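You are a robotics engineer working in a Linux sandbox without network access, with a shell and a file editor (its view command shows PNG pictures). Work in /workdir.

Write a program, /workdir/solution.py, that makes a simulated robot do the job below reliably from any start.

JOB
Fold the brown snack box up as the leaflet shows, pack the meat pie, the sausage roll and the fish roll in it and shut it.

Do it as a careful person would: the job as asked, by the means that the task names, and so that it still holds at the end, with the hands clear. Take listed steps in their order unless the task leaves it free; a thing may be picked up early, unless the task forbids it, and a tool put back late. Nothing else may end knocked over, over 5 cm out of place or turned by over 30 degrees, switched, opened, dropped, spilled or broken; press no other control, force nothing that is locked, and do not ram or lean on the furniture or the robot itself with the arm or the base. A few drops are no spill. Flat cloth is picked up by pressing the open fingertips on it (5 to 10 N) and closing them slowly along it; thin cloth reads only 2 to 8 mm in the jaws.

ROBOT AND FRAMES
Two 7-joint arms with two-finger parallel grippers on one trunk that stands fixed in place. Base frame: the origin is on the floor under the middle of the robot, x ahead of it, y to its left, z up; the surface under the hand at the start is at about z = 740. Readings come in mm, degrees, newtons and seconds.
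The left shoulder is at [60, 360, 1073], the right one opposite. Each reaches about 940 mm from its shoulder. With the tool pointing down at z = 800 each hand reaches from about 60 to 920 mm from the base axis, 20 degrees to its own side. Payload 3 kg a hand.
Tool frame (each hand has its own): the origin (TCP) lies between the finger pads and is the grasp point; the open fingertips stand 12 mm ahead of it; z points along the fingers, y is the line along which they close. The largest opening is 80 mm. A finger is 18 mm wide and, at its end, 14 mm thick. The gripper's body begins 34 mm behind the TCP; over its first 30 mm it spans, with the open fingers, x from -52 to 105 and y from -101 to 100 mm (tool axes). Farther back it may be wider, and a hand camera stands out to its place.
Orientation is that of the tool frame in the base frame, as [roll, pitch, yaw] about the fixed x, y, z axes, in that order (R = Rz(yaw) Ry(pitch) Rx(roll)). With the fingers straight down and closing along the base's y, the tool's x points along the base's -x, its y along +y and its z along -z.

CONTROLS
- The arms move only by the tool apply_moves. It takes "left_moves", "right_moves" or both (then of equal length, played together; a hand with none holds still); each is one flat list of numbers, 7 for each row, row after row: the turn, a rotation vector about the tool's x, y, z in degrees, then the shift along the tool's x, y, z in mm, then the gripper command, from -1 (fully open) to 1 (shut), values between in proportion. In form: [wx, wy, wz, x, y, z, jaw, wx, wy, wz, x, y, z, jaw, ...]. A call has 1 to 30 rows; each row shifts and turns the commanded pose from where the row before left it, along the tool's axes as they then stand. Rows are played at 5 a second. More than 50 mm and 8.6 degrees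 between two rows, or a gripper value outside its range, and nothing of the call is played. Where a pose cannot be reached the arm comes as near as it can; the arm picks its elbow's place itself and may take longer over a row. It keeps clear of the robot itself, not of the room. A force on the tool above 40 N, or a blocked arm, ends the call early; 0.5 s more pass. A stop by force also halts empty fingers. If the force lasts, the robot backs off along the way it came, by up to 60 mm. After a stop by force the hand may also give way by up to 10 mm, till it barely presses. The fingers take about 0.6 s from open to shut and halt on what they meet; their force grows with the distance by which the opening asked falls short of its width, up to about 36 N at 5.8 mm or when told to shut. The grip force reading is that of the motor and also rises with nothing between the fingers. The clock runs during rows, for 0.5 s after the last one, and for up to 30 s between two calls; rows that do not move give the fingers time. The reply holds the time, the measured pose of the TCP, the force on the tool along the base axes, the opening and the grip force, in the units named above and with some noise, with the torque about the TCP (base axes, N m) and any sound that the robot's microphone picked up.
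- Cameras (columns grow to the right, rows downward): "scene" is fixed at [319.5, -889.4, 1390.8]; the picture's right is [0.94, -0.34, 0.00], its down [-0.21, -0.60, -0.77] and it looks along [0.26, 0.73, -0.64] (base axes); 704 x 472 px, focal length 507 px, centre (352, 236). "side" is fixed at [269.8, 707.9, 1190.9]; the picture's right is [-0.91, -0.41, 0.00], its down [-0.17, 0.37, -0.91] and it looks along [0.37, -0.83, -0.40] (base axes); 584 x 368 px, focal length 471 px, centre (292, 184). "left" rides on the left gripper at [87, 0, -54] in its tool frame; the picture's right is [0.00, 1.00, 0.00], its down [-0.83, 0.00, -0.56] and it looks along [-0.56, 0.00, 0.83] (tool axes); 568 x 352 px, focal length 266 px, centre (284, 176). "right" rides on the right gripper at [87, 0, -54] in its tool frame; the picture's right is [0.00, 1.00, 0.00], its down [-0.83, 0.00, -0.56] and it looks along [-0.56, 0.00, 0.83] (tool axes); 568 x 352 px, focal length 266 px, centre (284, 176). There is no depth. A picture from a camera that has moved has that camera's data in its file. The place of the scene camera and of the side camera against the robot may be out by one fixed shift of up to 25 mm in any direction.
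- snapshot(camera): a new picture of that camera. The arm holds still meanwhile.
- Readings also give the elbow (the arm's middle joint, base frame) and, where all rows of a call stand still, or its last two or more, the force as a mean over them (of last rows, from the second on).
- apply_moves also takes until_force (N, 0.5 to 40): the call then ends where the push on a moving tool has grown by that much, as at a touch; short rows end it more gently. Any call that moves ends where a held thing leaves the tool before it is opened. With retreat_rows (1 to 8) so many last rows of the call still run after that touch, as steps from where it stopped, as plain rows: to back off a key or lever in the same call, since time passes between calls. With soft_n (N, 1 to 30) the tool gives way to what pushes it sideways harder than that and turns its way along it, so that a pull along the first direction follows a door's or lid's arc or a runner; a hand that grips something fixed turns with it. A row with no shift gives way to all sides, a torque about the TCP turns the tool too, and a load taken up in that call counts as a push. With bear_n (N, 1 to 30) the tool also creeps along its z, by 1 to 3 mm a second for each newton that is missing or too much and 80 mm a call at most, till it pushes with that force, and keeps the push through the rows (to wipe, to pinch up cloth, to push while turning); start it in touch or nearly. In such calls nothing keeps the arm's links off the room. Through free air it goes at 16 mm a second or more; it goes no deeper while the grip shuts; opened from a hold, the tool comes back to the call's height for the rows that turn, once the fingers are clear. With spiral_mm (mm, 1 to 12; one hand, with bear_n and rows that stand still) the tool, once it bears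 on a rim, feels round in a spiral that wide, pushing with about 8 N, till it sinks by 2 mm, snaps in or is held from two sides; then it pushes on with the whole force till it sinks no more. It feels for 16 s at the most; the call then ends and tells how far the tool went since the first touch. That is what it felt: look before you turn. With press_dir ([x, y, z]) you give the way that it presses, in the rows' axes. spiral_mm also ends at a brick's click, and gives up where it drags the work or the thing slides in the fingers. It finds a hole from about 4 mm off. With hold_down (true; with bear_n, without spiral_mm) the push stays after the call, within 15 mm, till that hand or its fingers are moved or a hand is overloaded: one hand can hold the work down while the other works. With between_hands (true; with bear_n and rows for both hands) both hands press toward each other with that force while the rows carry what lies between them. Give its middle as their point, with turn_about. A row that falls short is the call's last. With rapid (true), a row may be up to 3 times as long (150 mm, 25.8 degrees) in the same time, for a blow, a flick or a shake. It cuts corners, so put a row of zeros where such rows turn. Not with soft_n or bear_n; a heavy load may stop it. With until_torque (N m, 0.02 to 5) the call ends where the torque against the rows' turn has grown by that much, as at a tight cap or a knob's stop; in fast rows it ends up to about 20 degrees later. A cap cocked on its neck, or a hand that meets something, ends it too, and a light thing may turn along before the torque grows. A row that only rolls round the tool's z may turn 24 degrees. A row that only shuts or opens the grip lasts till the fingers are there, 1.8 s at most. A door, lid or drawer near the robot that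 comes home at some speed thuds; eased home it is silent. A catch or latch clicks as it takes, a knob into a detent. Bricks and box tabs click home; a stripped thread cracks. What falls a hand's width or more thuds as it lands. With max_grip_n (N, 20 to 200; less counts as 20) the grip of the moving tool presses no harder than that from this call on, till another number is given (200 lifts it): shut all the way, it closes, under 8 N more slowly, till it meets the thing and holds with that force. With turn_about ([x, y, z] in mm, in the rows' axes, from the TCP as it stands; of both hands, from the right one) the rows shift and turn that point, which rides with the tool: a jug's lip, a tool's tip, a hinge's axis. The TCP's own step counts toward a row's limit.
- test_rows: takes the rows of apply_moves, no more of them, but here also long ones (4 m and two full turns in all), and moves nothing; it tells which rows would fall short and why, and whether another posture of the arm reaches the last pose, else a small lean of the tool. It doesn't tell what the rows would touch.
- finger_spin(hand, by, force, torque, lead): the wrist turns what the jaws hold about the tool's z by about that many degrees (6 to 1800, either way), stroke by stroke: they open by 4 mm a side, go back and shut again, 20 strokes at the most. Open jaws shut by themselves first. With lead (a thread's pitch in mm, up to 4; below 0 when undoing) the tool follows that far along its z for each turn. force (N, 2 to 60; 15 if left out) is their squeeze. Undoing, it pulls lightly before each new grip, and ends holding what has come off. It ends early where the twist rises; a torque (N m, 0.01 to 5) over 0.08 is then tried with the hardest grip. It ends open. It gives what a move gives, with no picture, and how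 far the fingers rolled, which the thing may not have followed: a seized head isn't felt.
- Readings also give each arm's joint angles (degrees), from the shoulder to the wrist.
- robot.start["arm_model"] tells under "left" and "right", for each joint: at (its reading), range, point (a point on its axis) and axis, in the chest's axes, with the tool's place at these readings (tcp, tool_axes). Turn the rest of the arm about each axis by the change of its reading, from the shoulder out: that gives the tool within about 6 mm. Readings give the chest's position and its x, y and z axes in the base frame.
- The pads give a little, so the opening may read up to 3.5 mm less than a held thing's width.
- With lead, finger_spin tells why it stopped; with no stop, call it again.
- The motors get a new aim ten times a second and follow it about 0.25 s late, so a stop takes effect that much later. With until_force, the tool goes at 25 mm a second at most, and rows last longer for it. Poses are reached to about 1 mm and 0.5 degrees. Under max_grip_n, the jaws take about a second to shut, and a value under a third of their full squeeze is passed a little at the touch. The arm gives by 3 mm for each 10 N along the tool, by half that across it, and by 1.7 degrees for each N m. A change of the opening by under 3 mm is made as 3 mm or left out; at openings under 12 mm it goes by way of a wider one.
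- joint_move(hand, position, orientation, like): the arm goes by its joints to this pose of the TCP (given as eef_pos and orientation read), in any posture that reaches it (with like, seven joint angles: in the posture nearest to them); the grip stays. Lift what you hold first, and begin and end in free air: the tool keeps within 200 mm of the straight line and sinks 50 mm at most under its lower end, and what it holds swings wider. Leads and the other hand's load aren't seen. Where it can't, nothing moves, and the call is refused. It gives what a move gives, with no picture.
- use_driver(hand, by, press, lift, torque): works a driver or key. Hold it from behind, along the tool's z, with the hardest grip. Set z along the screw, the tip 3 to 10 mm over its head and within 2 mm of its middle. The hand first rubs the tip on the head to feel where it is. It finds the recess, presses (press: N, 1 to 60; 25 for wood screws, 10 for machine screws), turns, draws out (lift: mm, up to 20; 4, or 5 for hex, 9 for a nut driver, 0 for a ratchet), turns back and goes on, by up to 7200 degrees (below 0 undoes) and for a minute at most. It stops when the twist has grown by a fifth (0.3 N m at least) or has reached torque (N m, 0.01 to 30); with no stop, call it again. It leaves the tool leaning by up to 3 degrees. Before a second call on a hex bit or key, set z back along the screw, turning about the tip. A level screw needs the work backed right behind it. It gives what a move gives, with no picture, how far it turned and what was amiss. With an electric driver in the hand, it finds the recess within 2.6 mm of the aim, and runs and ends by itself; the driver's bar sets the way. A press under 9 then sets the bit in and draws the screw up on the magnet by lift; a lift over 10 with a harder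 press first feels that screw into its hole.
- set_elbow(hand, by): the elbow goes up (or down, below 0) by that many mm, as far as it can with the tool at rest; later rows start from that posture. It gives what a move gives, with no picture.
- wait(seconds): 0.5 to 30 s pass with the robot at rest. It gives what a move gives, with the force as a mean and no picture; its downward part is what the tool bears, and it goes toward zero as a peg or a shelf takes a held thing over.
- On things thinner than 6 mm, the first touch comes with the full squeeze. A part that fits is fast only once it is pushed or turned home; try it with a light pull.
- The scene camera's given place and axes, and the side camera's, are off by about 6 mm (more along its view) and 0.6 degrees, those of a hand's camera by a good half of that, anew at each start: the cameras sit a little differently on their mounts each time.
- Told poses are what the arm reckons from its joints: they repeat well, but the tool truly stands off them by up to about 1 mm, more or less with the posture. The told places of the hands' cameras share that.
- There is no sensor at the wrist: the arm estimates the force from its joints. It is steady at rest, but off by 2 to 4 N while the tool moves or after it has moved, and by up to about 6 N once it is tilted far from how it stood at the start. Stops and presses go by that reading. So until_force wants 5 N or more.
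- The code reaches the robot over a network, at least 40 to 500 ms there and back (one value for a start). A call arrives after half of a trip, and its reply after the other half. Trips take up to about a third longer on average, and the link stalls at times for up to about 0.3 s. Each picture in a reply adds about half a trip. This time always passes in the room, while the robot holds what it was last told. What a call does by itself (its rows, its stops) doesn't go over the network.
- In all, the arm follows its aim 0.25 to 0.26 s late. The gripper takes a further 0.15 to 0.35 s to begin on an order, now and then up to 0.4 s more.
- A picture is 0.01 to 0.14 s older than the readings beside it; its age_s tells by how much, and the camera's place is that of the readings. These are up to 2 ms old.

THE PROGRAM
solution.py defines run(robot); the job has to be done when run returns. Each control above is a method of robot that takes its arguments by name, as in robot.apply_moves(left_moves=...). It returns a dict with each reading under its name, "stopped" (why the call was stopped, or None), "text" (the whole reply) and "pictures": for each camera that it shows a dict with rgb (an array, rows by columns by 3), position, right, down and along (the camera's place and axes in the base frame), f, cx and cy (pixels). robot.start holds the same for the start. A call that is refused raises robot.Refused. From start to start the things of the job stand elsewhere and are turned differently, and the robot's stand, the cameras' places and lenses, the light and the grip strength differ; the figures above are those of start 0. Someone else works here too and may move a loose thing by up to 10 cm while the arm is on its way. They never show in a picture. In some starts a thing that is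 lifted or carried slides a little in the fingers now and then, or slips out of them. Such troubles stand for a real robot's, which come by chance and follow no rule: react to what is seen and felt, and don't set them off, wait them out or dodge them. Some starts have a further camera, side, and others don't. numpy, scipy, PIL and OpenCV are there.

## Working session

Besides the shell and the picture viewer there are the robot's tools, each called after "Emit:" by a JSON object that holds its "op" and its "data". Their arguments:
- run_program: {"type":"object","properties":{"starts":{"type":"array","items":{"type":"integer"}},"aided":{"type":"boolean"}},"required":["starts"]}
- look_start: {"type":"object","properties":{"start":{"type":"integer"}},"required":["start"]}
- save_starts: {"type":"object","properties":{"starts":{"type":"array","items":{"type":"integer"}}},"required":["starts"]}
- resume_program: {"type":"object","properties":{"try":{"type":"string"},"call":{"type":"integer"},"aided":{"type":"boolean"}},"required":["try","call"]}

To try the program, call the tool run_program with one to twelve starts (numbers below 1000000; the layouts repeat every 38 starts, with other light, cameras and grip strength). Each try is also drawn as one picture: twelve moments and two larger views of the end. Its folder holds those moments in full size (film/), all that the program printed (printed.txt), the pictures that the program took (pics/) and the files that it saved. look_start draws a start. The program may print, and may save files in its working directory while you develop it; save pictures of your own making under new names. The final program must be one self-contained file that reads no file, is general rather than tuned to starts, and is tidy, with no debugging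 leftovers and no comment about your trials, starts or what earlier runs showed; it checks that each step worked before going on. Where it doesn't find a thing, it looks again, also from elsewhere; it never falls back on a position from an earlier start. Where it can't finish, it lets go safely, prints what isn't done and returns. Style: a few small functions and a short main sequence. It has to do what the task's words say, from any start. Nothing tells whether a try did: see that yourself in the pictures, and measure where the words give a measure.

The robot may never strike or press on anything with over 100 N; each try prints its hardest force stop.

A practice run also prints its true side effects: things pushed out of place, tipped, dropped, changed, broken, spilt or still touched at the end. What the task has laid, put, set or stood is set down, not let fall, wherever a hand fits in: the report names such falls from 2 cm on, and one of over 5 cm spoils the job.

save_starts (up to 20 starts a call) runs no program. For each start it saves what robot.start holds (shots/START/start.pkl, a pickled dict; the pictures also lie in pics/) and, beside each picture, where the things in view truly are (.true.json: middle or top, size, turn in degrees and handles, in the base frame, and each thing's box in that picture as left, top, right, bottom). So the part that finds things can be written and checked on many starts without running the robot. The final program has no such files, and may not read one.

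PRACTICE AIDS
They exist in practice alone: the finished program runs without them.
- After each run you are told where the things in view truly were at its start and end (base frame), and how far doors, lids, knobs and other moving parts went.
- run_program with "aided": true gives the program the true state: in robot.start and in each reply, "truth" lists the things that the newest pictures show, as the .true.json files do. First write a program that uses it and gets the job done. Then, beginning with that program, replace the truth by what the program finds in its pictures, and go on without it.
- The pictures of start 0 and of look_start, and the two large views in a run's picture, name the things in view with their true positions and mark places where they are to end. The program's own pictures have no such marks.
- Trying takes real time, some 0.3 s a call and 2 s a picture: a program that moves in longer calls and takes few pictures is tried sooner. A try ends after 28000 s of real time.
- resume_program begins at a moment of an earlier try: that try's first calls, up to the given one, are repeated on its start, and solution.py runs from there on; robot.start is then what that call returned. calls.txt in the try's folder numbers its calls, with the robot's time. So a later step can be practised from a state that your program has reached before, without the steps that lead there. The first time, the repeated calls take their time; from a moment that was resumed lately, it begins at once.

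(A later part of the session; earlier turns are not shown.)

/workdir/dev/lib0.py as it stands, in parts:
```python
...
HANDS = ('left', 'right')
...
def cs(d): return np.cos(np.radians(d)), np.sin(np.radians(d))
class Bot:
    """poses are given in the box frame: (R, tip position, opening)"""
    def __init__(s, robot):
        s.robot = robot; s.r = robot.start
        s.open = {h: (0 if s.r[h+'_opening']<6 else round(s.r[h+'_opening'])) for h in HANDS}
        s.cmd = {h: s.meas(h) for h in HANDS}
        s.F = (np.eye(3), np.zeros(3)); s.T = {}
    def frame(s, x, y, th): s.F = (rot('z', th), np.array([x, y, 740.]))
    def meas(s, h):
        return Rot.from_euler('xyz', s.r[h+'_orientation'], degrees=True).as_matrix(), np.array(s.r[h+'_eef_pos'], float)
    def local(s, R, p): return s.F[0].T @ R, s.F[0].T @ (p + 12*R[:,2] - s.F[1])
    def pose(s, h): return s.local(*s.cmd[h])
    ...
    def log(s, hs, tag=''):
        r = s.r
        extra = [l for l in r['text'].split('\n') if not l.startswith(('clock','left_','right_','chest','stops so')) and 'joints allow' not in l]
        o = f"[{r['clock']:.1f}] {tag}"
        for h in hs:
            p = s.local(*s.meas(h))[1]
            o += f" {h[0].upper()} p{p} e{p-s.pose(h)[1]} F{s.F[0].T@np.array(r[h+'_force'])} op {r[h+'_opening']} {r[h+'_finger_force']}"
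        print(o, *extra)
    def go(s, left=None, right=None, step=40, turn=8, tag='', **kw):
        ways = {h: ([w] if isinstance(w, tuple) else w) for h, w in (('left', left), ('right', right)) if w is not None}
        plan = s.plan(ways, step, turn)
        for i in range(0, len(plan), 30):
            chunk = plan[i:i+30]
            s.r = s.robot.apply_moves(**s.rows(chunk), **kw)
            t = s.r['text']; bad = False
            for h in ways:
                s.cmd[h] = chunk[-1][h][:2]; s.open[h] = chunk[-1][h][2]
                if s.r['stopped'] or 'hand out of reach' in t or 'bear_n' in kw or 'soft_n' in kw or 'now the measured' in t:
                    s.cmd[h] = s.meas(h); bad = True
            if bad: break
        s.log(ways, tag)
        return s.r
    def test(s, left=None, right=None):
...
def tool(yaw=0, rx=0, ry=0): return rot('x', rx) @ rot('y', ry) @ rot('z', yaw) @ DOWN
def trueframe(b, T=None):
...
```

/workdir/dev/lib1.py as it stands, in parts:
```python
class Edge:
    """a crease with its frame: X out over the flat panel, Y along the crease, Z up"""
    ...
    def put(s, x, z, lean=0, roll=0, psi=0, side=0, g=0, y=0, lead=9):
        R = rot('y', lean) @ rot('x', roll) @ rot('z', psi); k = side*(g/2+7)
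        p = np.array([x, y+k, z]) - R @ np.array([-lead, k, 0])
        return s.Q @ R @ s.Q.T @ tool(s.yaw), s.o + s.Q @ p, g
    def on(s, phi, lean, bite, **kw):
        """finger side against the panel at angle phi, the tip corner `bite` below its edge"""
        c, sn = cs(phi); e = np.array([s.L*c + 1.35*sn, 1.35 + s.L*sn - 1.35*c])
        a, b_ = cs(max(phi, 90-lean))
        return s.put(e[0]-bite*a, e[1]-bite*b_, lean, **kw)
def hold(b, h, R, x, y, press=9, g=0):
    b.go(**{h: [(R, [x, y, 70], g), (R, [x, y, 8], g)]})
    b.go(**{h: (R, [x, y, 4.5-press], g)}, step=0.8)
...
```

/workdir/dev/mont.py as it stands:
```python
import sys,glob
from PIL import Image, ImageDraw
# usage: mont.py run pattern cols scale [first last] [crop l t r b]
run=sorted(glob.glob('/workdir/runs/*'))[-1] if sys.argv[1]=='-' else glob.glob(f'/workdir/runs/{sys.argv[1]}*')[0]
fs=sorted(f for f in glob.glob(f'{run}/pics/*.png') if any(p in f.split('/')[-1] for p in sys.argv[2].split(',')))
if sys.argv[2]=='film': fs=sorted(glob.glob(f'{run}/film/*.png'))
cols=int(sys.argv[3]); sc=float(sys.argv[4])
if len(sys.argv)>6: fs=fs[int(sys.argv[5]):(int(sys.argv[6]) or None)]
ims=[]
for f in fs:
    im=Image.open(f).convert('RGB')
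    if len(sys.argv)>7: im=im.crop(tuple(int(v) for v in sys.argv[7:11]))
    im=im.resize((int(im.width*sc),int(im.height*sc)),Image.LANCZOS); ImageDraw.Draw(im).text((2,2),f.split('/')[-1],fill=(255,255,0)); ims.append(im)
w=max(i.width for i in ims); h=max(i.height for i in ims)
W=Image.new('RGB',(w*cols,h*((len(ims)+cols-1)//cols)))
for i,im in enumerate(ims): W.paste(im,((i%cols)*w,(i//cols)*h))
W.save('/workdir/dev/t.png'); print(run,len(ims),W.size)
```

```bash
cd /workdir; cat dev/handprof.py | head -30; cat dev/e3.py; cat dev/e4.py; for r in runs/00[4-9]* runs/01[0-4]*; do echo $r $(ls $r/pics | wc -l) $(ls $r); done | cut -c1-150
```

```text
import sys; sys.path.insert(0,'dev')
from ortho import *
def view(n,tcp,res=0.3):
    c=load(f'runs/004_start0/pics/{n}_right')
    c['position']=np.array(c['position'])+14*np.array(c['along'])
    Z,X=np.meshgrid(np.arange(200,-30,-res),np.arange(-125,125,res),indexing='ij')
    P=np.stack([tcp[0]+X,np.full_like(X,tcp[1]),tcp[2]+Z],-1)
    uv=project(c,P).astype(np.float32)-0.5
    im=cv2.remap(c['rgb'],uv[...,0],uv[...,1],cv2.INTER_CUBIC).copy()
    for z in range(-20,200,20):
        r=int((200-z)/res); cv2.line(im,(0,r),(im.shape[1],r),(255,255,0),1); cv2.putText(im,str(z),(2,r-2),0,0.45,(255,0,0))
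    for x in range(-120,125,20):
        r=int((x+125)/res); cv2.line(im,(r,0),(r,im.shape[0]),(255,255,0),1); cv2.putText(im,str(x),(r+1,14),0,0.4,(255,0,0))
    return im
Image.fromarray(np.hstack([view('005',(559.7,199.8,949.5)),view('007',(560,200.5,949.9))])).save('dev/t.png')
def run(robot):
    b = Bot(robot); trueframe(b)
    def P(tau, g, xin=-76, z=2.7, press=0):
        # inner finger's contact at xin; tau>0 lifts the outer (-x) finger
        R = tool(90, ry=tau); c, s_ = cs(tau); k = g/2+10
        return (R, np.array([xin - k*c, 0, z + k*s_ - press]), g)
    def pinch(t0):
        b.go(right=P(t0, 66, z=8))
        b.go(right=P(t0, 66, press=6), step=0.8)
        R, p = b.pose('right')
        b.go(right=[(R, p, g) for g in (62, 62, 62, 58, 58, 58, 54, 54, 54, 50, 50, 50)])
        b.go(right=[P(t, 50, xin=-84, press=7) for t in range(0, 28, 3)]); b.truth('right')
        R, p = b.pose('right')
        b.go(right=[(R, p+[0,0,8], 50)]+[(R, p+[0,0,10], 70)]*3, step=3)
        b.go(right=P(0, 70, z=25)); T = b.truth('right', 'scene'); trueframe(b, T)
        return T['right side']['now']
    b.go(right=P(-2.3, 66, z=100))
    pinch(-2.3)
    if pinch(0) < 10: return
    b.go(right=P(0, 80, xin=-62, z=8))
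    b.go(right=P(0, 80, xin=-62, press=5), step=0.8)
    for g in (70, 60, 50, 45):
        b.go(right=[P(0, g, xin=-62, press=5)]*2, step=2); T = b.truth('right')
    for t, g in ((10, 45), (20, 45), (20, 35), (20, 25)):
        b.go(right=[P(t, g, xin=-62, press=5)]*2, step=2, turn=3); T = b.truth('right')
    b.go(right=[P(20, 25, xin=-62, press=-3)]+[P(20, 60, xin=-62, press=-3)]*3, step=3); T = b.truth('right')
def run(robot):
    b = Bot(robot); trueframe(b)
    RH = tool(180, ry=15)
    b.go(right=[(tool(90), [100, -150, 250], 60), (RH, [60, 0, 60], 60)], left=(tool(), [-200, 0, 100], 0))
    b.go(right=(RH, [60, 0, 8]), left=(tool(), [-158, 0, 8]))
    b.go(right=(RH, [60, 0, -7]), step=1)
    def at(phi, d, lead=0):
        c, s_ = cs(phi); r = 53.2-d
        return (tool(), [-91.5 - r*c - 9, 0, 0 + r*s_ - lead])
    for d in (4, 7):
        b.go(left=(tool(), [-157, 0, 3]))
        b.go(left=(tool(), [-157, 0, 0]), step=0.7)
        b.go(left=at(0, d), step=0.5)
        for a0, a1 in ((1,9),(9,17),(17,25),(25,37),(37,50)):
            b.go(left=[at(a, d) for a in range(a0, a1, 2)], step=2); T = b.truth('left')
            if T['right side']['now'] < a0-4: break
        else: break
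        b.go(left=(tool(), [-165, 0, 20])); trueframe(b, b.truth('scene'))
    else: return
    R, p = b.pose('left')
    b.go(left=(R, p+[-35,0,0])); b.truth('left')
    R = tool(ry=-30)
    b.go(left=(R, [-160, 0, 10]))
    for x, z in ((-120, 15), (-105, 25), (-101, 35), (-85, 35)):
        b.go(left=(R if x<-104 else tool(), [x, 0, z]), step=4); b.truth('left')
        b.go(left=(R if x<-104 else tool(), [x-40, 0, z]), step=10); b.truth('left')
runs/004_start0 20 calls.txt film film.png pics printed.txt solution.py
runs/005_start0 32 calls.txt film film.png pics printed.txt solution.py
runs/006_start0 32 calls.txt film film.png pics printed.txt solution.py
runs/007_start0 16 calls.txt film film.png pics printed.txt solution.py
runs/008_start0 34 calls.txt film film.png pics printed.txt solution.py
runs/009_start0 24 calls.txt film film.png pics printed.txt solution.py
runs/010_start0 34 calls.txt film film.png pics printed.txt solution.py
runs/011_start0 30 calls.txt film film.png pics printed.txt solution.py
runs/012_start5 20 calls.txt film film.png pics printed.txt solution.py
runs/013_start5 24 calls.txt film film.png pics printed.txt solution.py
runs/014_start0 38 calls.txt film film.png pics printed.txt solution.py
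```

View /workdir/dev/t2.png

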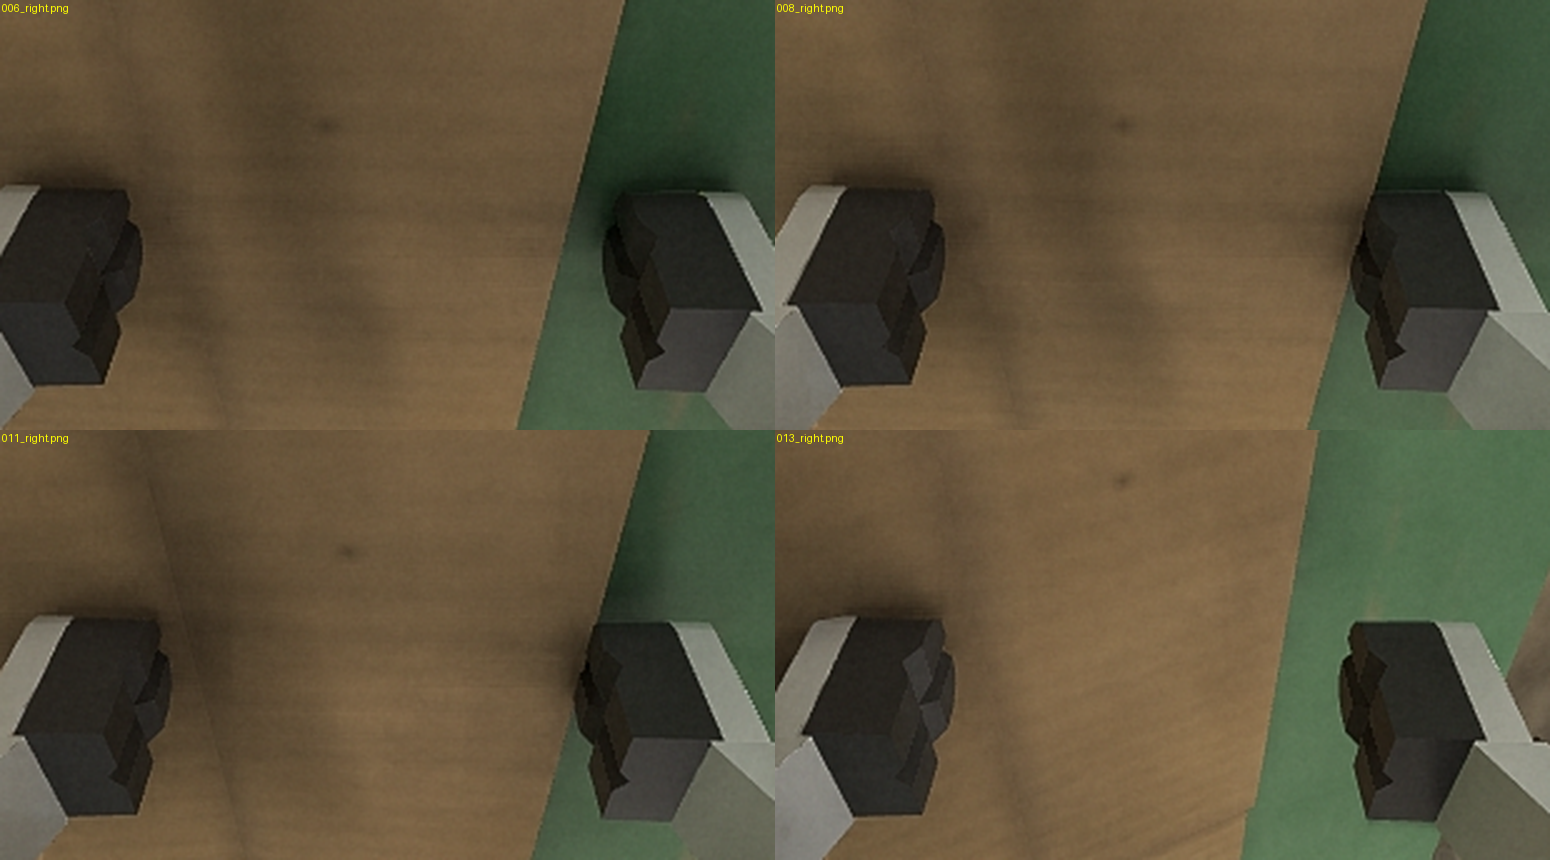

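```bash
cd /workdir; cat > dev/e8.py <<'E'
def ang(b, name='right side', cam='right'):
    for t in b.robot.snapshot(camera=cam).get('truth', []):
        b.T[t['name'].replace('brown snack box ', '')] = t
    return b.T[name]['now']
def run(robot):
    b = Bot(robot); trueframe(b)
    RH = tool(180, rx=-12)
    E = Edge(-91.5, -30, 180, 90, 53.2)
    b.go(left=[(tool(-90), [40, 250, 220], 0), (RH, [15, 30, 90], 0)], right=E.put(60, 60, lead=14))
    hold(b, 'left', RH, 15, 30, press=11)
    b.log = lambda *a: None
    F = lambda: np.round(b.F[0].T @ np.array(b.r['right_force']), 1)
    for yaw, lead, lean0, bite in ((90, 14, -2, 4), (90, 14, -2, 7), (90, 14, -8, 5), (90, 14, 3, 5), (0, 9, 0, 6), (0, 9, -8, 6)):
        E.yaw = yaw; L = E.L
        ang(b); ang(b, cam='scene'); trueframe(b, b.T)
        b.go(right=[E.put(L+5, 20, lean0, lead=lead), E.put(L+5, 3, lean0, lead=lead)])
        b.go(right=[E.put(L+3, -1.5, lean0, lead=lead), E.put(L-bite, -1.5, lean0, lead=lead)], step=0.8)
        print('case', yaw, lean0, bite, 'F', F(), 'err', b.local(*b.meas('right'))[1]-b.pose('right')[1])
        out = []
        for a in (4, 8, 12):
            c, s_ = cs(a)
            b.go(right=E.put((L-bite)*c, (L-bite)*s_, lean0-a, lead=lead), step=2); out.append((a, ang(b), F()[0]))
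        for i in range(3):
            robot.wait(seconds=1); out.append(ang(b))
        print('   ', out)
        b.go(right=E.put(L+8, 14, lean0, lead=lead))
E
cat dev/lib0.py dev/lib1.py dev/e8.py > solution.py
```

```text
(no output)
```

Emit:
{"op": "run_program", "data": {"starts": [18], "aided": true}}

```text
start 18: the program ran to its end; ended at 110 s after 105 calls; force stops 3, the hardest at 40 N; side effects: snack box is still touched; picture: runs/018_start18/film.png
truly, at the start (base frame, mm): brown snack box middle [546.0, -108.0, 741.0], turned 180.0 degrees; meat pie middle [449.0, 214.0, 753.0], turned 61.0 degrees; brown snack box inside top [546.0, -110.0, 743.0], turned 180.0 degrees; sausage roll middle [597.0, 192.0, 753.0], turned 77.0 degrees; fish roll middle [654.0, 291.0, 752.0], turned 3.0 degrees; brown snack box right side middle [428.0, -107.0, 741.0], turned to 0.0 degrees (shut 90.0, open 0.0); brown snack box front wall middle [547.0, 15.0, 741.0], turned to -0.0 degrees (shut 90.0, open 0.0); brown snack box right front ear middle [429.0, 15.0, 741.0], turned to -0.0 degrees (shut 90.0, open 0.0); brown snack box back wall middle [545.0, -231.0, 741.0], turned to -0.0 degrees (shut 90.0, open 0.0); brown snack box inner wall middle [547.0, 75.0, 741.0], turned to -0.0 degrees (shut 90.0, open 0.0); brown snack box wall top middle [547.0, 45.0, 741.0], turned to -0.0 degrees (shut 90.0, open 0.0); brown snack box left side middle [664.0, -109.0, 741.0], turned to 0.0 degrees (shut 90.0, open 0.0); brown snack box right back ear middle [427.0, -230.0, 741.0], turned to 0.0 degrees (shut 90.0, open 0.0); brown snack box left front ear middle [665.0, 14.0, 741.0], turned to -0.0 degrees (shut 90.0, open 0.0);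 brown snack box left back ear middle [663.0, -231.0, 741.0], turned to 0.0 degrees (shut 90.0, open 0.0); brown snack box lid middle [544.0, -349.0, 741.0], turned to 0.0 degrees (shut 90.0, open 0.0)
truly, at the end (base frame, mm): brown snack box middle [571.0, -107.0, 741.0], turned -178.0 degrees; meat pie middle [449.0, 214.0, 753.0], turned 61.0 degrees; brown snack box inside top [571.0, -108.0, 743.0], turned -178.0 degrees; sausage roll middle [597.0, 192.0, 753.0], turned 77.0 degrees; fish roll middle [654.0, 291.0, 752.0], turned 3.0 degrees; brown snack box right side middle [453.0, -112.0, 742.0], turned to 0.1 degrees (shut 90.0, open 0.0); brown snack box front wall middle [566.0, 16.0, 742.0], turned to 0.0 degrees (shut 90.0, open 0.0); brown snack box right back ear middle [459.0, -234.0, 742.0], turned to 0.0 degrees (shut 90.0, open 0.0); brown snack box wall top middle [565.0, 46.0, 742.0], turned to -0.0 degrees (shut 90.0, open 0.0); brown snack box left side middle [689.0, -102.0, 742.0], turned to 0.0 degrees (shut 90.0, open 0.0); brown snack box right front ear middle [448.0, 11.0, 742.0], turned to 0.0 degrees (shut 90.0, open 0.0); brown snack box inner wall middle [563.0, 76.0, 742.0], turned to -0.0 degrees (shut 90.0, open 0.0); brown snack box left front ear middle [684.0, 21.0, 742.0], turned to 0.0 degrees (shut 90.0, open 0.0); brown snack box back wall middle [577.0, -230.0, 741.0], turned to -0.0 degrees (shut 90.0, open 0.0); brown snack box left back ear middle [695.0, -224.0, 742.0], turned to 0.0 degrees (shut 90.0, open 0.0); brown snack box right lid wing middle [474.0, -356.0, 742.0], turned to 0.0 degrees (shut 90.0, open 0.0)
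truly, parts that move: brown snack box right side turns from 90 (shut) to 0 (open) degrees: 0 at the start, 0 to 9.2 on the way, 0.1 at the end; brown snack box front wall turns from 90 (shut) to 0 (open) degrees: -0 at the start, -0 to -0 on the way, 0 at the end; brown snack box right front ear turns from 90 (shut) to 0 (open) degrees: -0 at the start, -0 to 0.1 on the way, 0 at the end; brown snack box back wall turns from 90 (shut) to 0 (open) degrees: -0 at the start, -0 to -0 on the way, -0 at the end; brown snack box inner wall turns from 90 (shut) to 0 (open) degrees: -0 at the start, -0 to -0 on the way, -0 at the end; brown snack box wall top turns from 90 (shut) to 0 (open) degrees: -0 at the start, -0 to -0 on the way, -0 at the end; brown snack box left side turns from 90 (shut) to 0 (open) degrees: 0 at the start, 0 to 0 on the way, 0 at the end; brown snack box right back ear turns from 90 (shut) to 0 (open) degrees: 0 at the start, 0 to 0.1 on the way, 0 at the end
frame [ 546.2 -107.6] -0.5
[5.5]  L p[15.  29.7 89.8] e[ 0.  -0.3 -0.2] F[ 1.1  2.9 -0.4] op 0.0 20.3 R p[-166.2  -30.    60.6] e[-0.7  0.   0.6] F[ 0.9 -0.4 -0.1] op 0.0 20.4
[6.8]  L p[14.5 30.1  7.5] e[-0.5  0.1 -0.5] F[ 1.1 -0.6 -0.2] op 0.0 20.9
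[11.3]  L p[15.3 29.9  3.8] e[ 0.3 -0.1 10.3] F[-5.2  1.1 20.2] op 0.0 20.4
frame [ 546.4 -108. ] -0.5
case 90 -2 4 F [-6.5 -0.8  7.3] err [-3.   0.2  2. ]
    [(4, 2.5, np.float64(-2.3)), (8, 1.1, np.float64(0.9)), (12, 1.0, np.float64(1.5)), 1.0, 1.0, 1.0]
frame [ 547.8 -108. ] 0.0
case 90 -2 7 F [-16.2  -2.8   9.9] err [-4.8 -0.2  2.3]
    [(4, 3.0, np.float64(-5.7)), (8, 6.1, np.float64(-6.3)), (12, 9.1, np.float64(-6.2)), 9.2, 9.2, 9.2]
frame [ 551.6 -107.8] 0.5
case 90 -8 5 F [-13.5  -2.   10.9] err [-3.6 -0.3  2.1]
    [(4, 1.5, np.float64(-6.7)), (8, 4.9, np.float64(-6.1)), (12, 8.4, np.float64(-5.8)), 8.4, 8.4, 8.4]
frame [ 552.6 -107.6] 0.9
case 90 3 5 F [ 0.9 -0.  -0.7] err [0. 0. 0.]
    [(4, 0.1, np.float64(0.1)), (8, 0.1, np.float64(0.3)), (12, 0.1, np.float64(0.2)), 0.1, 0.1, 0.1]
frame [ 559.2 -107.2] 1.8
case 0 0 6 F [ 2.6 -1.3  1.1] err [0. 0. 0.]
    [(4, 0.7, np.float64(0.5)), (8, 0.7, np.float64(0.7)), (12, 0.7, np.float64(1.7)), 0.7, 0.7, 0.7]
frame [ 565.4 -106.6] 2.1
case 0 -8 6 F [ 0.4 -1.1  0.9] err [0. 0. 0.]
    [(4, 0.1, np.float64(-1.2)), (8, 0.1, np.float64(1.0)), (12, 0.1, np.float64(0.7)), 0.1, 0.1, 0.1]
```

```bash
cd /workdir; cat >> dev/lib1.py <<'E'
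def look(b, *cams):
    for c in cams:
        for t in b.robot.snapshot(camera=c).get('truth', []):
            b.T[t['name'].replace('brown snack box ', '')] = t
def ang(b, name, cam):
    look(b, cam); return b.T[name]['now']
def pry(b, h, E, name, bite=7, top=40, lean=-3, speed=2):
    L = E.L
    b.go(**{h: [E.put(L+4, 30, lean, lead=14), E.put(L+4, 3, lean, lead=14)]})
    b.go(**{h: E.put(L+4, -1.5, lean, lead=14)}, step=0.8)
    z = b.local(*b.meas(h))[1][2] - b.pose(h)[1][2] - 1.5
    b.go(**{h: [E.put(L+4, z-0.3, lean, lead=14), E.put(L-bite, z-0.3, lean, lead=14)]}, step=0.8)
    lo = 0
    for hi in (10, 20, 30, top):
        b.go(**{h: [E.put((L-bite)*cs(a)[0], z+(L-bite)*cs(a)[1], lean, lead=14) for a in np.arange(lo+2, hi+1, 2)]}, step=speed)
        print('      ', hi, ang(b, name, h)); lo = hi
    b.go(**{h: [E.put((L-2)*cs(a)[0], z+(L-2)*cs(a)[1], lean, lead=14) for a in np.arange(top-5, 14, -5)]+[E.put(L+12, 20, lean, lead=14)]}, step=5)
    print('       rest', ang(b, name, h), b.T['brown snack box']['centre'])
E
cat > dev/e9.py <<'E'
def run(robot):
    b = Bot(robot); trueframe(b)
    RH = tool(180, rx=-12)
    E = Edge(-91.5, -25, 180, 90, 53.2)
    b.go(left=[(tool(-90), [40, 250, 220], 0), (RH, [25, 35, 90], 0)], right=E.put(60, 60, lead=14))
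    hold(b, 'left', RH, 25, 35, press=14)
    pry(b, 'right', E, 'right side', bite=7)
    R, p = b.pose('left'); b.go(left=(R, p+[0,0,40]), step=5)
    look(b, 'scene', 'right'); trueframe(b, b.T)
    E = Edge(91.5, -45, 0, 90, 53.2)
    RH = tool(0, rx=-12)
    b.go(right=[(tool(90), [-150, -200, 120], 0), (tool(90), [150, -200, 120], 0)], left=[(tool(-90), [0, 120, 120], 0), (RH, [-25, 35, 90], 0)])
    hold(b, 'left', RH, -25, 35, press=14)
    pry(b, 'right', E, 'left side', bite=7)
E
cat dev/lib0.py dev/lib1.py dev/e9.py > solution.py
```

```text
(no output)
```

Emit:
{"op": "run_program", "data": {"starts": [18], "aided": true}}

```text
start 18: the program ran to its end; ended at 62 s after 35 calls; force stops 1, the hardest at 40 N; side effects: snack box is still touched; picture: runs/019_start18/film.png
truly, at the start (base frame, mm): brown snack box middle [546.0, -108.0, 741.0], turned 180.0 degrees; meat pie middle [449.0, 214.0, 753.0], turned 61.0 degrees; brown snack box inside top [546.0, -110.0, 743.0], turned 180.0 degrees; sausage roll middle [597.0, 192.0, 753.0], turned 77.0 degrees; fish roll middle [654.0, 291.0, 752.0], turned 3.0 degrees; brown snack box right side middle [428.0, -107.0, 741.0], turned to 0.0 degrees (shut 90.0, open 0.0); brown snack box front wall middle [547.0, 15.0, 741.0], turned to -0.0 degrees (shut 90.0, open 0.0); brown snack box right front ear middle [429.0, 15.0, 741.0], turned to -0.0 degrees (shut 90.0, open 0.0); brown snack box back wall middle [545.0, -231.0, 741.0], turned to -0.0 degrees (shut 90.0, open 0.0); brown snack box inner wall middle [547.0, 75.0, 741.0], turned to -0.0 degrees (shut 90.0, open 0.0); brown snack box wall top middle [547.0, 45.0, 741.0], turned to -0.0 degrees (shut 90.0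, open 0.0); brown snack box left side middle [664.0, -109.0, 741.0], turned to 0.0 degrees (shut 90.0, open 0.0); brown snack box right back ear middle [427.0, -230.0, 741.0], turned to 0.0 degrees (shut 90.0, open 0.0); brown snack box left front ear middle [665.0, 14.0, 741.0], turned to -0.0 degrees (shut 90.0, open 0.0); brown snack box left back ear middle [663.0, -231.0, 741.0], turned to 0.0 degrees (shut 90.0, open 0.0); brown snack box lid middle [544.0, -349.0, 741.0], turned to 0.0 degrees (shut 90.0, open 0.0)
truly, at the end (base frame, mm): brown snack box middle [551.0, -109.0, 741.0], turned 180.0 degrees; meat pie middle [449.0, 214.0, 753.0], turned 61.0 degrees; brown snack box inside top [551.0, -110.0, 743.0], turned 180.0 degrees; sausage roll middle [597.0, 192.0, 753.0], turned 77.0 degrees; fish roll middle [654.0, 291.0, 752.0], turned 3.0 degrees; brown snack box left side middle [669.0, -109.0, 747.0], turned to 11.8 degrees (shut 90.0, open 0.0); brown snack box front wall middle [551.0, 15.0, 742.0], turned to 0.1 degrees (shut 90.0, open 0.0); brown snack box left back ear middle [668.0, -231.0, 747.0], turned to 0.0 degrees (shut 90.0, open 0.0); brown snack box right side middle [433.0, -108.0, 742.0], turned to 1.2 degrees (shut 90.0, open 0.0); brown snack box wall top middle [551.0, 45.0, 742.0], turned to 0.0 degrees (shut 90.0, open 0.0); brown snack box right front ear middle [433.0, 14.0, 742.0], turned to 0.0 degrees (shut 90.0, open 0.0); brown snack box inner wall middle [551.0, 74.0, 742.0], turned to 0.0 degrees (shut 90.0, open 0.0); brown snack box back wall middle [551.0, -232.0, 741.0], turned to 0.0 degrees (shut 90.0, open 0.0); brown snack box left front ear middle [668.0, 14.0, 747.0], turned to 0.0 degrees (shut 90.0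, open 0.0); brown snack box right back ear middle [433.0, -231.0, 742.0], turned to 0.0 degrees (shut 90.0, open 0.0); brown snack box left lid wing middle [659.0, -353.0, 742.0], turned to 0.4 degrees (shut 90.0, open 0.0)
truly, parts that move: brown snack box right side turns from 90 (shut) to 0 (open) degrees: 0 at the start, 0 to 16 on the way, 1.2 at the end; brown snack box front wall turns from 90 (shut) to 0 (open) degrees: -0 at the start, -0 to 0.1 on the way, 0.1 at the end; brown snack box right front ear turns from 90 (shut) to 0 (open) degrees: -0 at the start, -0 to 0.1 on the way, 0 at the end; brown snack box back wall turns from 90 (shut) to 0 (open) degrees: -0 at the start, -0 to 0.9 on the way, 0 at the end; brown snack box inner wall turns from 90 (shut) to 0 (open) degrees: -0 at the start, -0 to -0 on the way, 0 at the end; brown snack box wall top turns from 90 (shut) to 0 (open) degrees: -0 at the start, -0 to -0 on the way, 0 at the end; brown snack box left side turns from 90 (shut) to 0 (open) degrees: 0 at the start, 0 to 33.4 on the way, 11.8 at the end; brown snack box right back ear turns from 90 (shut) to 0 (open) degrees: 0 at the start, 0 to 0.1 on the way, 0 at the end
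frame [ 546.2 -107.6] -0.5
[5.6]  L p[25.5 35.  89.6] e[ 0.5  0.  -0.4] F[ 1.1  2.1 -0.2] op 0.0 20.3 R p[-165.8  -25.3   60.6] e[-0.3 -0.3  0.6] F[ 1.4 -0.8 -0.1] op 0.0 20.4
[6.8]  L p[25.2 34.5  8.5] e[ 0.2 -0.5  0.5] F[ 1.1 -0.5 -0.3] op 0.0 20.9
[11.8]  L p[25.4 34.4  3.5] e[ 0.4 -0.6 13. ] F[-8.   4.2 28.9] op 0.0 20.5
[12.9]  R p[-163.1  -24.8    3.8] e[-0.4  0.2  0.1] F[ 0.3 -0.1 -0.1] op 0.0 20.6
[14.7]  R p[-163.4  -25.3    1.2] e[-0.7 -0.3  2. ] F[ 1.2 -1.5  4.2] op 0.0 20.0
[18.4]  R p[-155.8  -25.3    1.3] e[0. 0. 0.] F[ 0.5  0.5 -1. ] op 0.0 20.2 stopped in row 16 (left hand): the force on the tool passed its limit at 40 N (the readings are from after the stop); the commanded pose is now the measured one
[20.7]  R p[-152.1  -25.5    7.9] e[-1.1 -0.5 -1.3] F[-1.5  0.2 -4.1] op 0.0 20.5
       10 6.0
[22.5]  R p[-150.5  -26.    15.2] e[-1.6 -1.  -1.8] F[-3.8 -1.4 -4.2] op 0.0 20.4
       20 9.1
[24.3]  R p[-147.7  -26.6   22.4] e[-2.2 -1.6 -1.9] F[-6.3 -2.  -3.5] op 0.0 20.4
       30 12.4
[26.1]  R p[-144.6  -26.4   28.4] e[-3.8 -1.4 -2.5] F[-8.7 -2.7 -3.7] op 0.0 20.5
       40 16.0
[28.9]  R p[-170.1  -24.7   20.8] e[0.6 0.3 0.1] F[ 1.6 -0.3 -0.5] op 0.0 20.2
       rest 0.2 [554.0, -108.0, 741.0]
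[31.3]  L p[26.4 34.2 43.1] e[ 1.4 -0.8 12.6] F[ 2.6  0.9 -0.4] op 0.0 0.0
frame [ 553.2 -108.2] 1.2
[37.2]  L p[-23.7  33.8 102.3] e[ 1.3 -1.2 12.3] F[ 0.6  0.3 -1. ] op 0.0 0.0 R p[ 150.5 -200.2  119. ] e[ 0.5 -0.2 -1. ] F[-0.4 -0.3 -1.4] op 0.0 20.5
[38.6]  L p[-22.7  33.7  19.8] e[ 2.3 -1.3 11.8] F[ 1.1 -0.2 -0.4] op 0.0 0.1
[43.7]  L p[-22.7  33.9   5.5] e[ 2.3 -1.1 15. ] F[-1.   1.9  7.2] op 0.0 0.1
[45.6]  R p[162.9 -44.7   3.6] e[ 0.2  0.3 -0.1] F[ 1.  -0.7 -1.7] op 0.0 20.5
[47.5]  R p[162.8 -44.8   1.4] e[0.1 0.2 2.2] F[-1.3  0.1  3.2] op 0.0 21.2
[51.5]  R p[154.5 -46.3   1.6] e[ 2.8 -1.3  0.5] F[ 9.  -2.  -0.7] op 0.0 19.9
[53.1]  R p[152.8 -47.5   7.4] e[ 1.8 -2.5 -2. ] F[ 8.6 -3.5 -3.1] op 0.0 20.3
       10 7.3
[54.9]  R p[150.7 -47.8  15.2] e[ 1.8 -2.8 -2. ] F[ 9.3 -2.7 -4.5] op 0.0 20.3
       20 12.6
[56.9]  R p[148.3 -48.   22.3] e[ 2.8 -3.  -2.2] F[11.1 -4.8 -3.8] op 0.0 20.3
       30 21.1
[58.7]  R p[143.3 -47.7  29.5] e[ 2.4 -2.7 -1.6] F[ 9.  -3.3 -1.5] op 0.0 20.0
       40 33.4
[61.5]  R p[170.8 -44.8  20.4] e[ 0.1  0.2 -0.3] F[-1.2  0.  -2. ] op 0.0 20.8
       rest 11.8 [551.0, -109.0, 741.0]
```

```bash
cd /workdir; python3 - <<'E'
s=open('dev/lib0.py').read()
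old=s[s.index("            for h in ways:\n                s.cmd[h] = chunk"):s.index("            if bad: break")]
new='''            for h in ways:
                s.cmd[h] = chunk[-1][h][:2]; s.open[h] = chunk[-1][h][2]
            if s.r['stopped'] or 'hand out of reach' in t or 'bear_n' in kw or 'soft_n' in kw or 'now the measured' in t:
                s.cmd = {h: s.meas(h) for h in HANDS}; bad = True
'''
s=s.replace(old,new)
s=s.replace("        s.log(ways, tag)\n","        if bad or s.verbose or 'heard' in t or 'click' in t: s.log(ways, tag)\n        if bad and s.strict: raise SystemExit\n")
s=s.replace("s.T = {}\n","s.T = {}; s.verbose = False; s.strict = True\n",1)
open('dev/lib0.py','w').write(s)
s=open('dev/lib1.py').read()
s=s[:s.index('def pry')]
s+='''def show(b, tag, *cams):
    look(b, *cams); B = b.T['brown snack box']
    print(f"[{b.r['clock']:.0f}]", tag, ' '.join(f"{''.join(w[0] for w in k.split())}={t['now']:.0f}" for k, t in b.T.items() if 'now' in t and abs(t['now']) > 1), B['centre'], B['yaw'], B['tilt'])
def refresh(b):
    b.T = {}; look(b, 'scene', 'side', 'left', 'right'); trueframe(b, b.T)
def pry(b, h, E, bite=7, top=45, lean=-3):
    L = E.L
    b.go(**{h: [E.put(L+4, 30, lean, lead=14), E.put(L+4, 3, lean, lead=14)]})
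    b.go(**{h: E.put(L+4, -1.5, lean, lead=14)}, step=0.8)
    z = b.local(*b.meas(h))[1][2] - b.pose(h)[1][2] - 1.5
    b.go(**{h: [E.put(L+4, z-0.3, lean, lead=14), E.put(L-bite, z-0.3, lean, lead=14)]}, step=0.8)
    b.go(**{h: [E.put((L-bite)*cs(a)[0], z+(L-bite)*cs(a)[1], lean, lead=14) for a in np.arange(3, top+1, 3)]}, step=3)
    b.log([h]); show(b, 'pried', h)
    b.go(**{h: [E.put((L-2)*cs(a)[0], z+(L-2)*cs(a)[1], lean, lead=14) for a in np.arange(top-8, 20, -8)]+[E.put(L+12, 25, lean, lead=14), E.put(L+20, 60, lean, lead=14)]}, step=8)
def sweep(b, h, E, top):
    b.go(**{h: [E.put(E.L+15, 50, 25), E.put(E.L+12, 9, 25)]})
    b.go(**{h: [E.on(a, 25, 7 if a < 30 else 10) for a in list(range(15, top, 5))+[top]]}, step=5)
    b.log([h]); show(b, 'swept', h)
    b.go(**{h: [E.on(a, 25, 10) for a in range(top-8, top-50, -8)]+[E.put(30, 90, 25)]}, step=12)
    show(b, 'rest', h)
def lift(b, h, dz=70):
    R, p = b.pose(h); b.go(**{h: [(R, p+[0, 0, 10]), (R, p+[0, 0, dz])]}, step=20)
def ear(b, h, sx, sy, yaw, top=118):
    """vertical hinge at (91.5 sx, 93.2 sy)"""
    def P(a, r=42, z=22, off=14):
        c, s_ = cs(a); d = np.array([-sx*s_, sy*c]); n = np.array([sx*c, sy*s_])
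        p = np.array([91.5*sx, 93.2*sy]) + r*d + off*n
        return (tool(yaw), [p[0], p[1], z], 0)
    b.go(**{h: [P(0, z=90, off=30), P(0, off=30)]})
    b.go(**{h: [P(a) for a in list(range(0, top, 8))+[top]]}, step=8)
    show(b, 'ear', h)
    b.go(**{h: [P(a) for a in range(top-12, top-50, -12)]+[P(top-50, z=90)]}, step=20)
'''
open('dev/lib1.py','w').write(s)
E
cat > dev/e10.py <<'E'
def run(robot):
    b = Bot(robot); trueframe(b)
    RH = tool(180, rx=-12)
    E = Edge(-91.5, -25, 180, 90, 53.2)
    b.go(left=[(tool(-90), [40, 250, 220], 0), (RH, [25, 35, 90], 0)], right=E.put(60, 60, lead=14))
    hold(b, 'left', RH, 25, 35, press=8)
    pry(b, 'right', E); refresh(b)
    sweep(b, 'right', Edge(-91.5, -55, 180, 0, 53.2), 126)
    lift(b, 'left', 100); refresh(b)
    E = Edge(91.5, -45, 0, 90, 53.2)
    RH = tool(0, rx=-12)
    b.go(right=[(tool(45), [-100, -220, 120], 0), (tool(90), [150, -200, 120], 0)], left=[(tool(-90), [0, 120, 120], 0), (RH, [-15, 35, 100], 0)])
    hold(b, 'left', RH, -15, 35, press=8)
    pry(b, 'right', E); refresh(b)
    sweep(b, 'right', Edge(91.5, -55, 0, 180, 53.2), 126)
    lift(b, 'left', 100); refresh(b)
    b.go(left=[(tool(-90), [0, 150, 100], 0)], right=(tool(90), [130, -150, 100], 0))
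    hold(b, 'left', tool(-90), 0, 150, press=6, g=0)
    ear(b, 'right', 1, -1, 90); ear(b, 'right', -1, -1, 90)
    lift(b, 'left', 100); refresh(b)
    hold(b, 'right', tool(90), 0, -170, press=6, g=0)
    ear(b, 'left', 1, 1, -90); ear(b, 'left', -1, 1, -90)
    lift(b, 'right', 100); refresh(b); show(b, 'end')
E
cat dev/lib0.py dev/lib1.py dev/e10.py > solution.py
```

```text
(no output)
```

Emit:
{"op": "run_program", "data": {"starts": [18], "aided": true}}

```text
start 18: the program ran to its end; ended at 131 s after 77 calls; force stops 0; side effects: none; picture: runs/020_start18/film.png
truly, at the start (base frame, mm): brown snack box middle [546.0, -108.0, 741.0], turned 180.0 degrees; meat pie middle [449.0, 214.0, 753.0], turned 61.0 degrees; brown snack box inside top [546.0, -110.0, 743.0], turned 180.0 degrees; sausage roll middle [597.0, 192.0, 753.0], turned 77.0 degrees; fish roll middle [654.0, 291.0, 752.0], turned 3.0 degrees; brown snack box right side middle [428.0, -107.0, 741.0], turned to 0.0 degrees (shut 90.0, open 0.0); brown snack box front wall middle [547.0, 15.0, 741.0], turned to -0.0 degrees (shut 90.0, open 0.0); brown snack box right front ear middle [429.0, 15.0, 741.0], turned to -0.0 degrees (shut 90.0, open 0.0); brown snack box back wall middle [545.0, -231.0, 741.0], turned to -0.0 degrees (shut 90.0, open 0.0); brown snack box inner wall middle [547.0, 75.0, 741.0], turned to -0.0 degrees (shut 90.0, open 0.0); brown snack box wall top middle [547.0, 45.0, 741.0], turned to -0.0 degrees (shut 90.0, open 0.0); brown snack box left side middle [664.0, -109.0, 741.0], turned to 0.0 degrees (shut 90.0, open 0.0); brown snack box right back ear middle [427.0, -230.0, 741.0], turned to 0.0 degrees (shut 90.0, open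 0.0); brown snack box left front ear middle [665.0, 14.0, 741.0], turned to -0.0 degrees (shut 90.0, open 0.0); brown snack box left back ear middle [663.0, -231.0, 741.0], turned to 0.0 degrees (shut 90.0, open 0.0); brown snack box lid middle [544.0, -349.0, 741.0], turned to 0.0 degrees (shut 90.0, open 0.0)
truly, at the end (base frame, mm): brown snack box middle [534.0, -105.0, 742.0], turned 176.0 degrees; meat pie middle [449.0, 214.0, 753.0], turned 61.0 degrees; brown snack box inside top [534.0, -107.0, 743.0], turned 176.0 degrees; sausage roll middle [597.0, 192.0, 753.0], turned 77.0 degrees; fish roll middle [654.0, 291.0, 752.0], turned 3.0 degrees; brown snack box front wall middle [543.0, 18.0, 742.0], turned to 0.1 degrees (shut 90.0, open 0.0); brown snack box wall top middle [545.0, 48.0, 742.0], turned to 0.1 degrees (shut 90.0, open 0.0); brown snack box back wall middle [526.0, -228.0, 742.0], turned to -0.0 degrees (shut 90.0, open 0.0); brown snack box right front ear middle [425.0, 25.0, 742.0], turned to 0.1 degrees (shut 90.0, open 0.0); brown snack box inner wall middle [547.0, 77.0, 742.0], turned to -0.0 degrees (shut 90.0, open 0.0); brown snack box lid middle [518.0, -346.0, 741.0], turned to 0.0 degrees (shut 90.0, open 0.0); brown snack box left back ear middle [636.0, -235.0, 760.0], turned to -1.4 degrees (shut 90.0, open 0.0); brown snack box right back ear middle [408.0, -219.0, 742.0], turned to 0.1 degrees (shut 90.0, open 0.0); brown snack box left lid wing middle [625.0, -357.0, 742.0], turned to 0.1 degrees (shut 90.0, open 0.0); brown snack box right lid wing middle [410.0, -342.0, 742.0], turned to 0.1 degrees (shut 90.0, open 0.0); brown snack box right side middle [417.0, -97.0, 742.0], turned to 0.0 degrees (shut 90.0,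 open 0.0)
truly, parts that move: brown snack box right side turns from 90 (shut) to 0 (open) degrees: 0 at the start, 0 to 0 on the way, 0 at the end; brown snack box front wall turns from 90 (shut) to 0 (open) degrees: -0 at the start, -0 to 0.1 on the way, 0.1 at the end; brown snack box right front ear turns from 90 (shut) to 0 (open) degrees: -0 at the start, -0 to 0.1 on the way, 0.1 at the end; brown snack box back wall turns from 90 (shut) to 0 (open) degrees: -0 at the start, -0.2 to -0 on the way, -0 at the end; brown snack box inner wall turns from 90 (shut) to 0 (open) degrees: -0 at the start, -0 to -0 on the way, -0 at the end; brown snack box wall top turns from 90 (shut) to 0 (open) degrees: -0 at the start, -0 to 0.1 on the way, 0.1 at the end; brown snack box left side turns from 90 (shut) to 0 (open) degrees: 0 at the start, 0 to 120.5 on the way, 45.4 at the end; brown snack box right back ear turns from 90 (shut) to 0 (open) degrees: 0 at the start, 0 to 0.2 on the way, 0.1 at the end
frame [ 546.2 -107.6] -0.5
[21.1]  R p[-138.3  -24.8   34.1] e[-0.2  0.2  0.1] F[ 1.1 -0.9 -0.7] op 0.0 19.7
[21] pried  [550.0, -108.0, 741.0] -180.0 0
frame [ 550.4 -108. ] 0.4
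[34.5]  R p[-75.9 -54.9  33.5] e[-0.6  0.1  0.2] F[ 0.2 -2.  -2.2] op 0.0 20.9
[34] swept  [550.0, -108.0, 741.0] -180.0 0
[38] rest  [550.0, -108.0, 741.0] -180.0 0
frame [ 548.8 -107.4] 0.5
[61.8]  R p[141.3 -47.7  33.7] e[ 3.2 -2.7  0.8] F[ 8.4 -3.3 -1.4] op 0.0 20.7
[62] pried ls=39 [547.0, -109.0, 741.0] 179.0 0
frame [ 546.8 -108.8] -0.6
[75.2]  R p[ 76.3 -54.9  35.6] e[0.9 0.1 2.3] F[ 3.7 -0.1  6.7] op 0.0 20.3
[75] swept ls=120 [546.0, -109.0, 741.0] 179.0 0
[78] rest ls=61 [546.0, -109.0, 741.0] 179.0 0
frame [ 546.2 -108.2] -1.2
[93] ear ls=45 lbe=-2 [537.0, -105.0, 741.0] 175.0 0
[102] ear ls=45 lbe=-2 [537.0, -105.0, 741.0] 175.0 0
frame [ 537.  -105.4] -4.7
[117] ear lfe=-2 lbe=-2 ls=45 [535.0, -105.0, 742.0] 176.0 0
[126] ear lfe=-2 lbe=-1 ls=45 [535.0, -105.0, 742.0] 176.0 0
frame [ 534.3 -105.1] -3.9
[130] end lbe=-1 lfe=-2 [534.0, -105.0, 742.0] 176.0 0
```

```bash
cd /workdir; ls runs/020_start18/pics/*.png | xargs -n1 basename | tr '\n' ' '; cut -c1-40 runs/020_start18/calls.txt | sed -n 1,60p | tr '\n' ';'; python3 dev/mont.py - right 3 0.9 1 10
```

```text
000_left.png 000_right.png 000_scene.png 000_side.png 011_right.png 014_scene.png 015_side.png 016_left.png 017_right.png 021_right.png 023_right.png 026_scene.png 027_side.png 028_left.png 029_right.png 040_right.png 043_scene.png 044_side.png 045_left.png 046_right.png 050_right.png 052_right.png 054_scene.png 055_side.png 056_left.png 057_right.png 065_right.png 070_right.png 073_scene.png 074_side.png 075_left.png 076_right.png 082_left.png 087_left.png 091_scene.png 092_side.png 093_left.png 094_right.png 1 5.5 s apply_moves;2 6.8 s apply_moves;3 10.4 s apply_moves;4 11.4 s apply_moves;5 13.4 s apply_moves;6 17.5 s apply_moves;7 21.1 s apply_moves;8 21.2 s snapshot;9 24.3 s apply_moves;10 24.4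 s snapshot;11 24.6 s snapshot;12 24.8 s snapshot;13 24.9 s snapshot;14 28.4 s apply_moves;15 34.5 s apply_moves;16 34.6 s snapshot;17 37.6 s apply_moves;18 37.8 s snapshot;19 39.6 s apply_moves;20 39.8 s snapshot;21 40.0 s snapshot;22 40.1 s snapshot;23 40.3 s snapshot;24 45.9 s apply_moves;25 47.1 s apply_moves;26 50.8 s apply_moves;27 52.7 s apply_moves;28 54.5 s apply_moves;29 58.2 s apply_moves;30 61.8 s apply_moves;31 61.9 s snapshot;32 65.0 s apply_moves;33 65.1 s snapshot;34 65.3 s snapshot;35 65.5 s snapshot;36 65.7 s snapshot;37 69.1 s apply_moves;38 75.2 s apply_moves;39 75.3 s snapshot;40 78.2 s apply_moves;41 78.3 s snapshot;42 80.2 s apply_moves;43 80.3 s snapshot;44 80.5 s snapshot;45 80.6 s snapshot;46 80.8 s snapshot;47 83.9 s apply_moves;48 85.1 s apply_moves;49 88.1 s apply_moves;50 89.4 s apply_moves;51 93.4 s apply_moves;52 93.5 s snapshot;53 95.8 s apply_moves;54 97.8 s apply_moves;55 101.8 s apply_moves;56 102.0 s snapshot;57 104.2 s apply_moves;58 106.1 s apply_moves;59 106.2 s snapshot;60 106.4 s snapshot;/workdir/runs/020_start18 9 (1533, 948)
```

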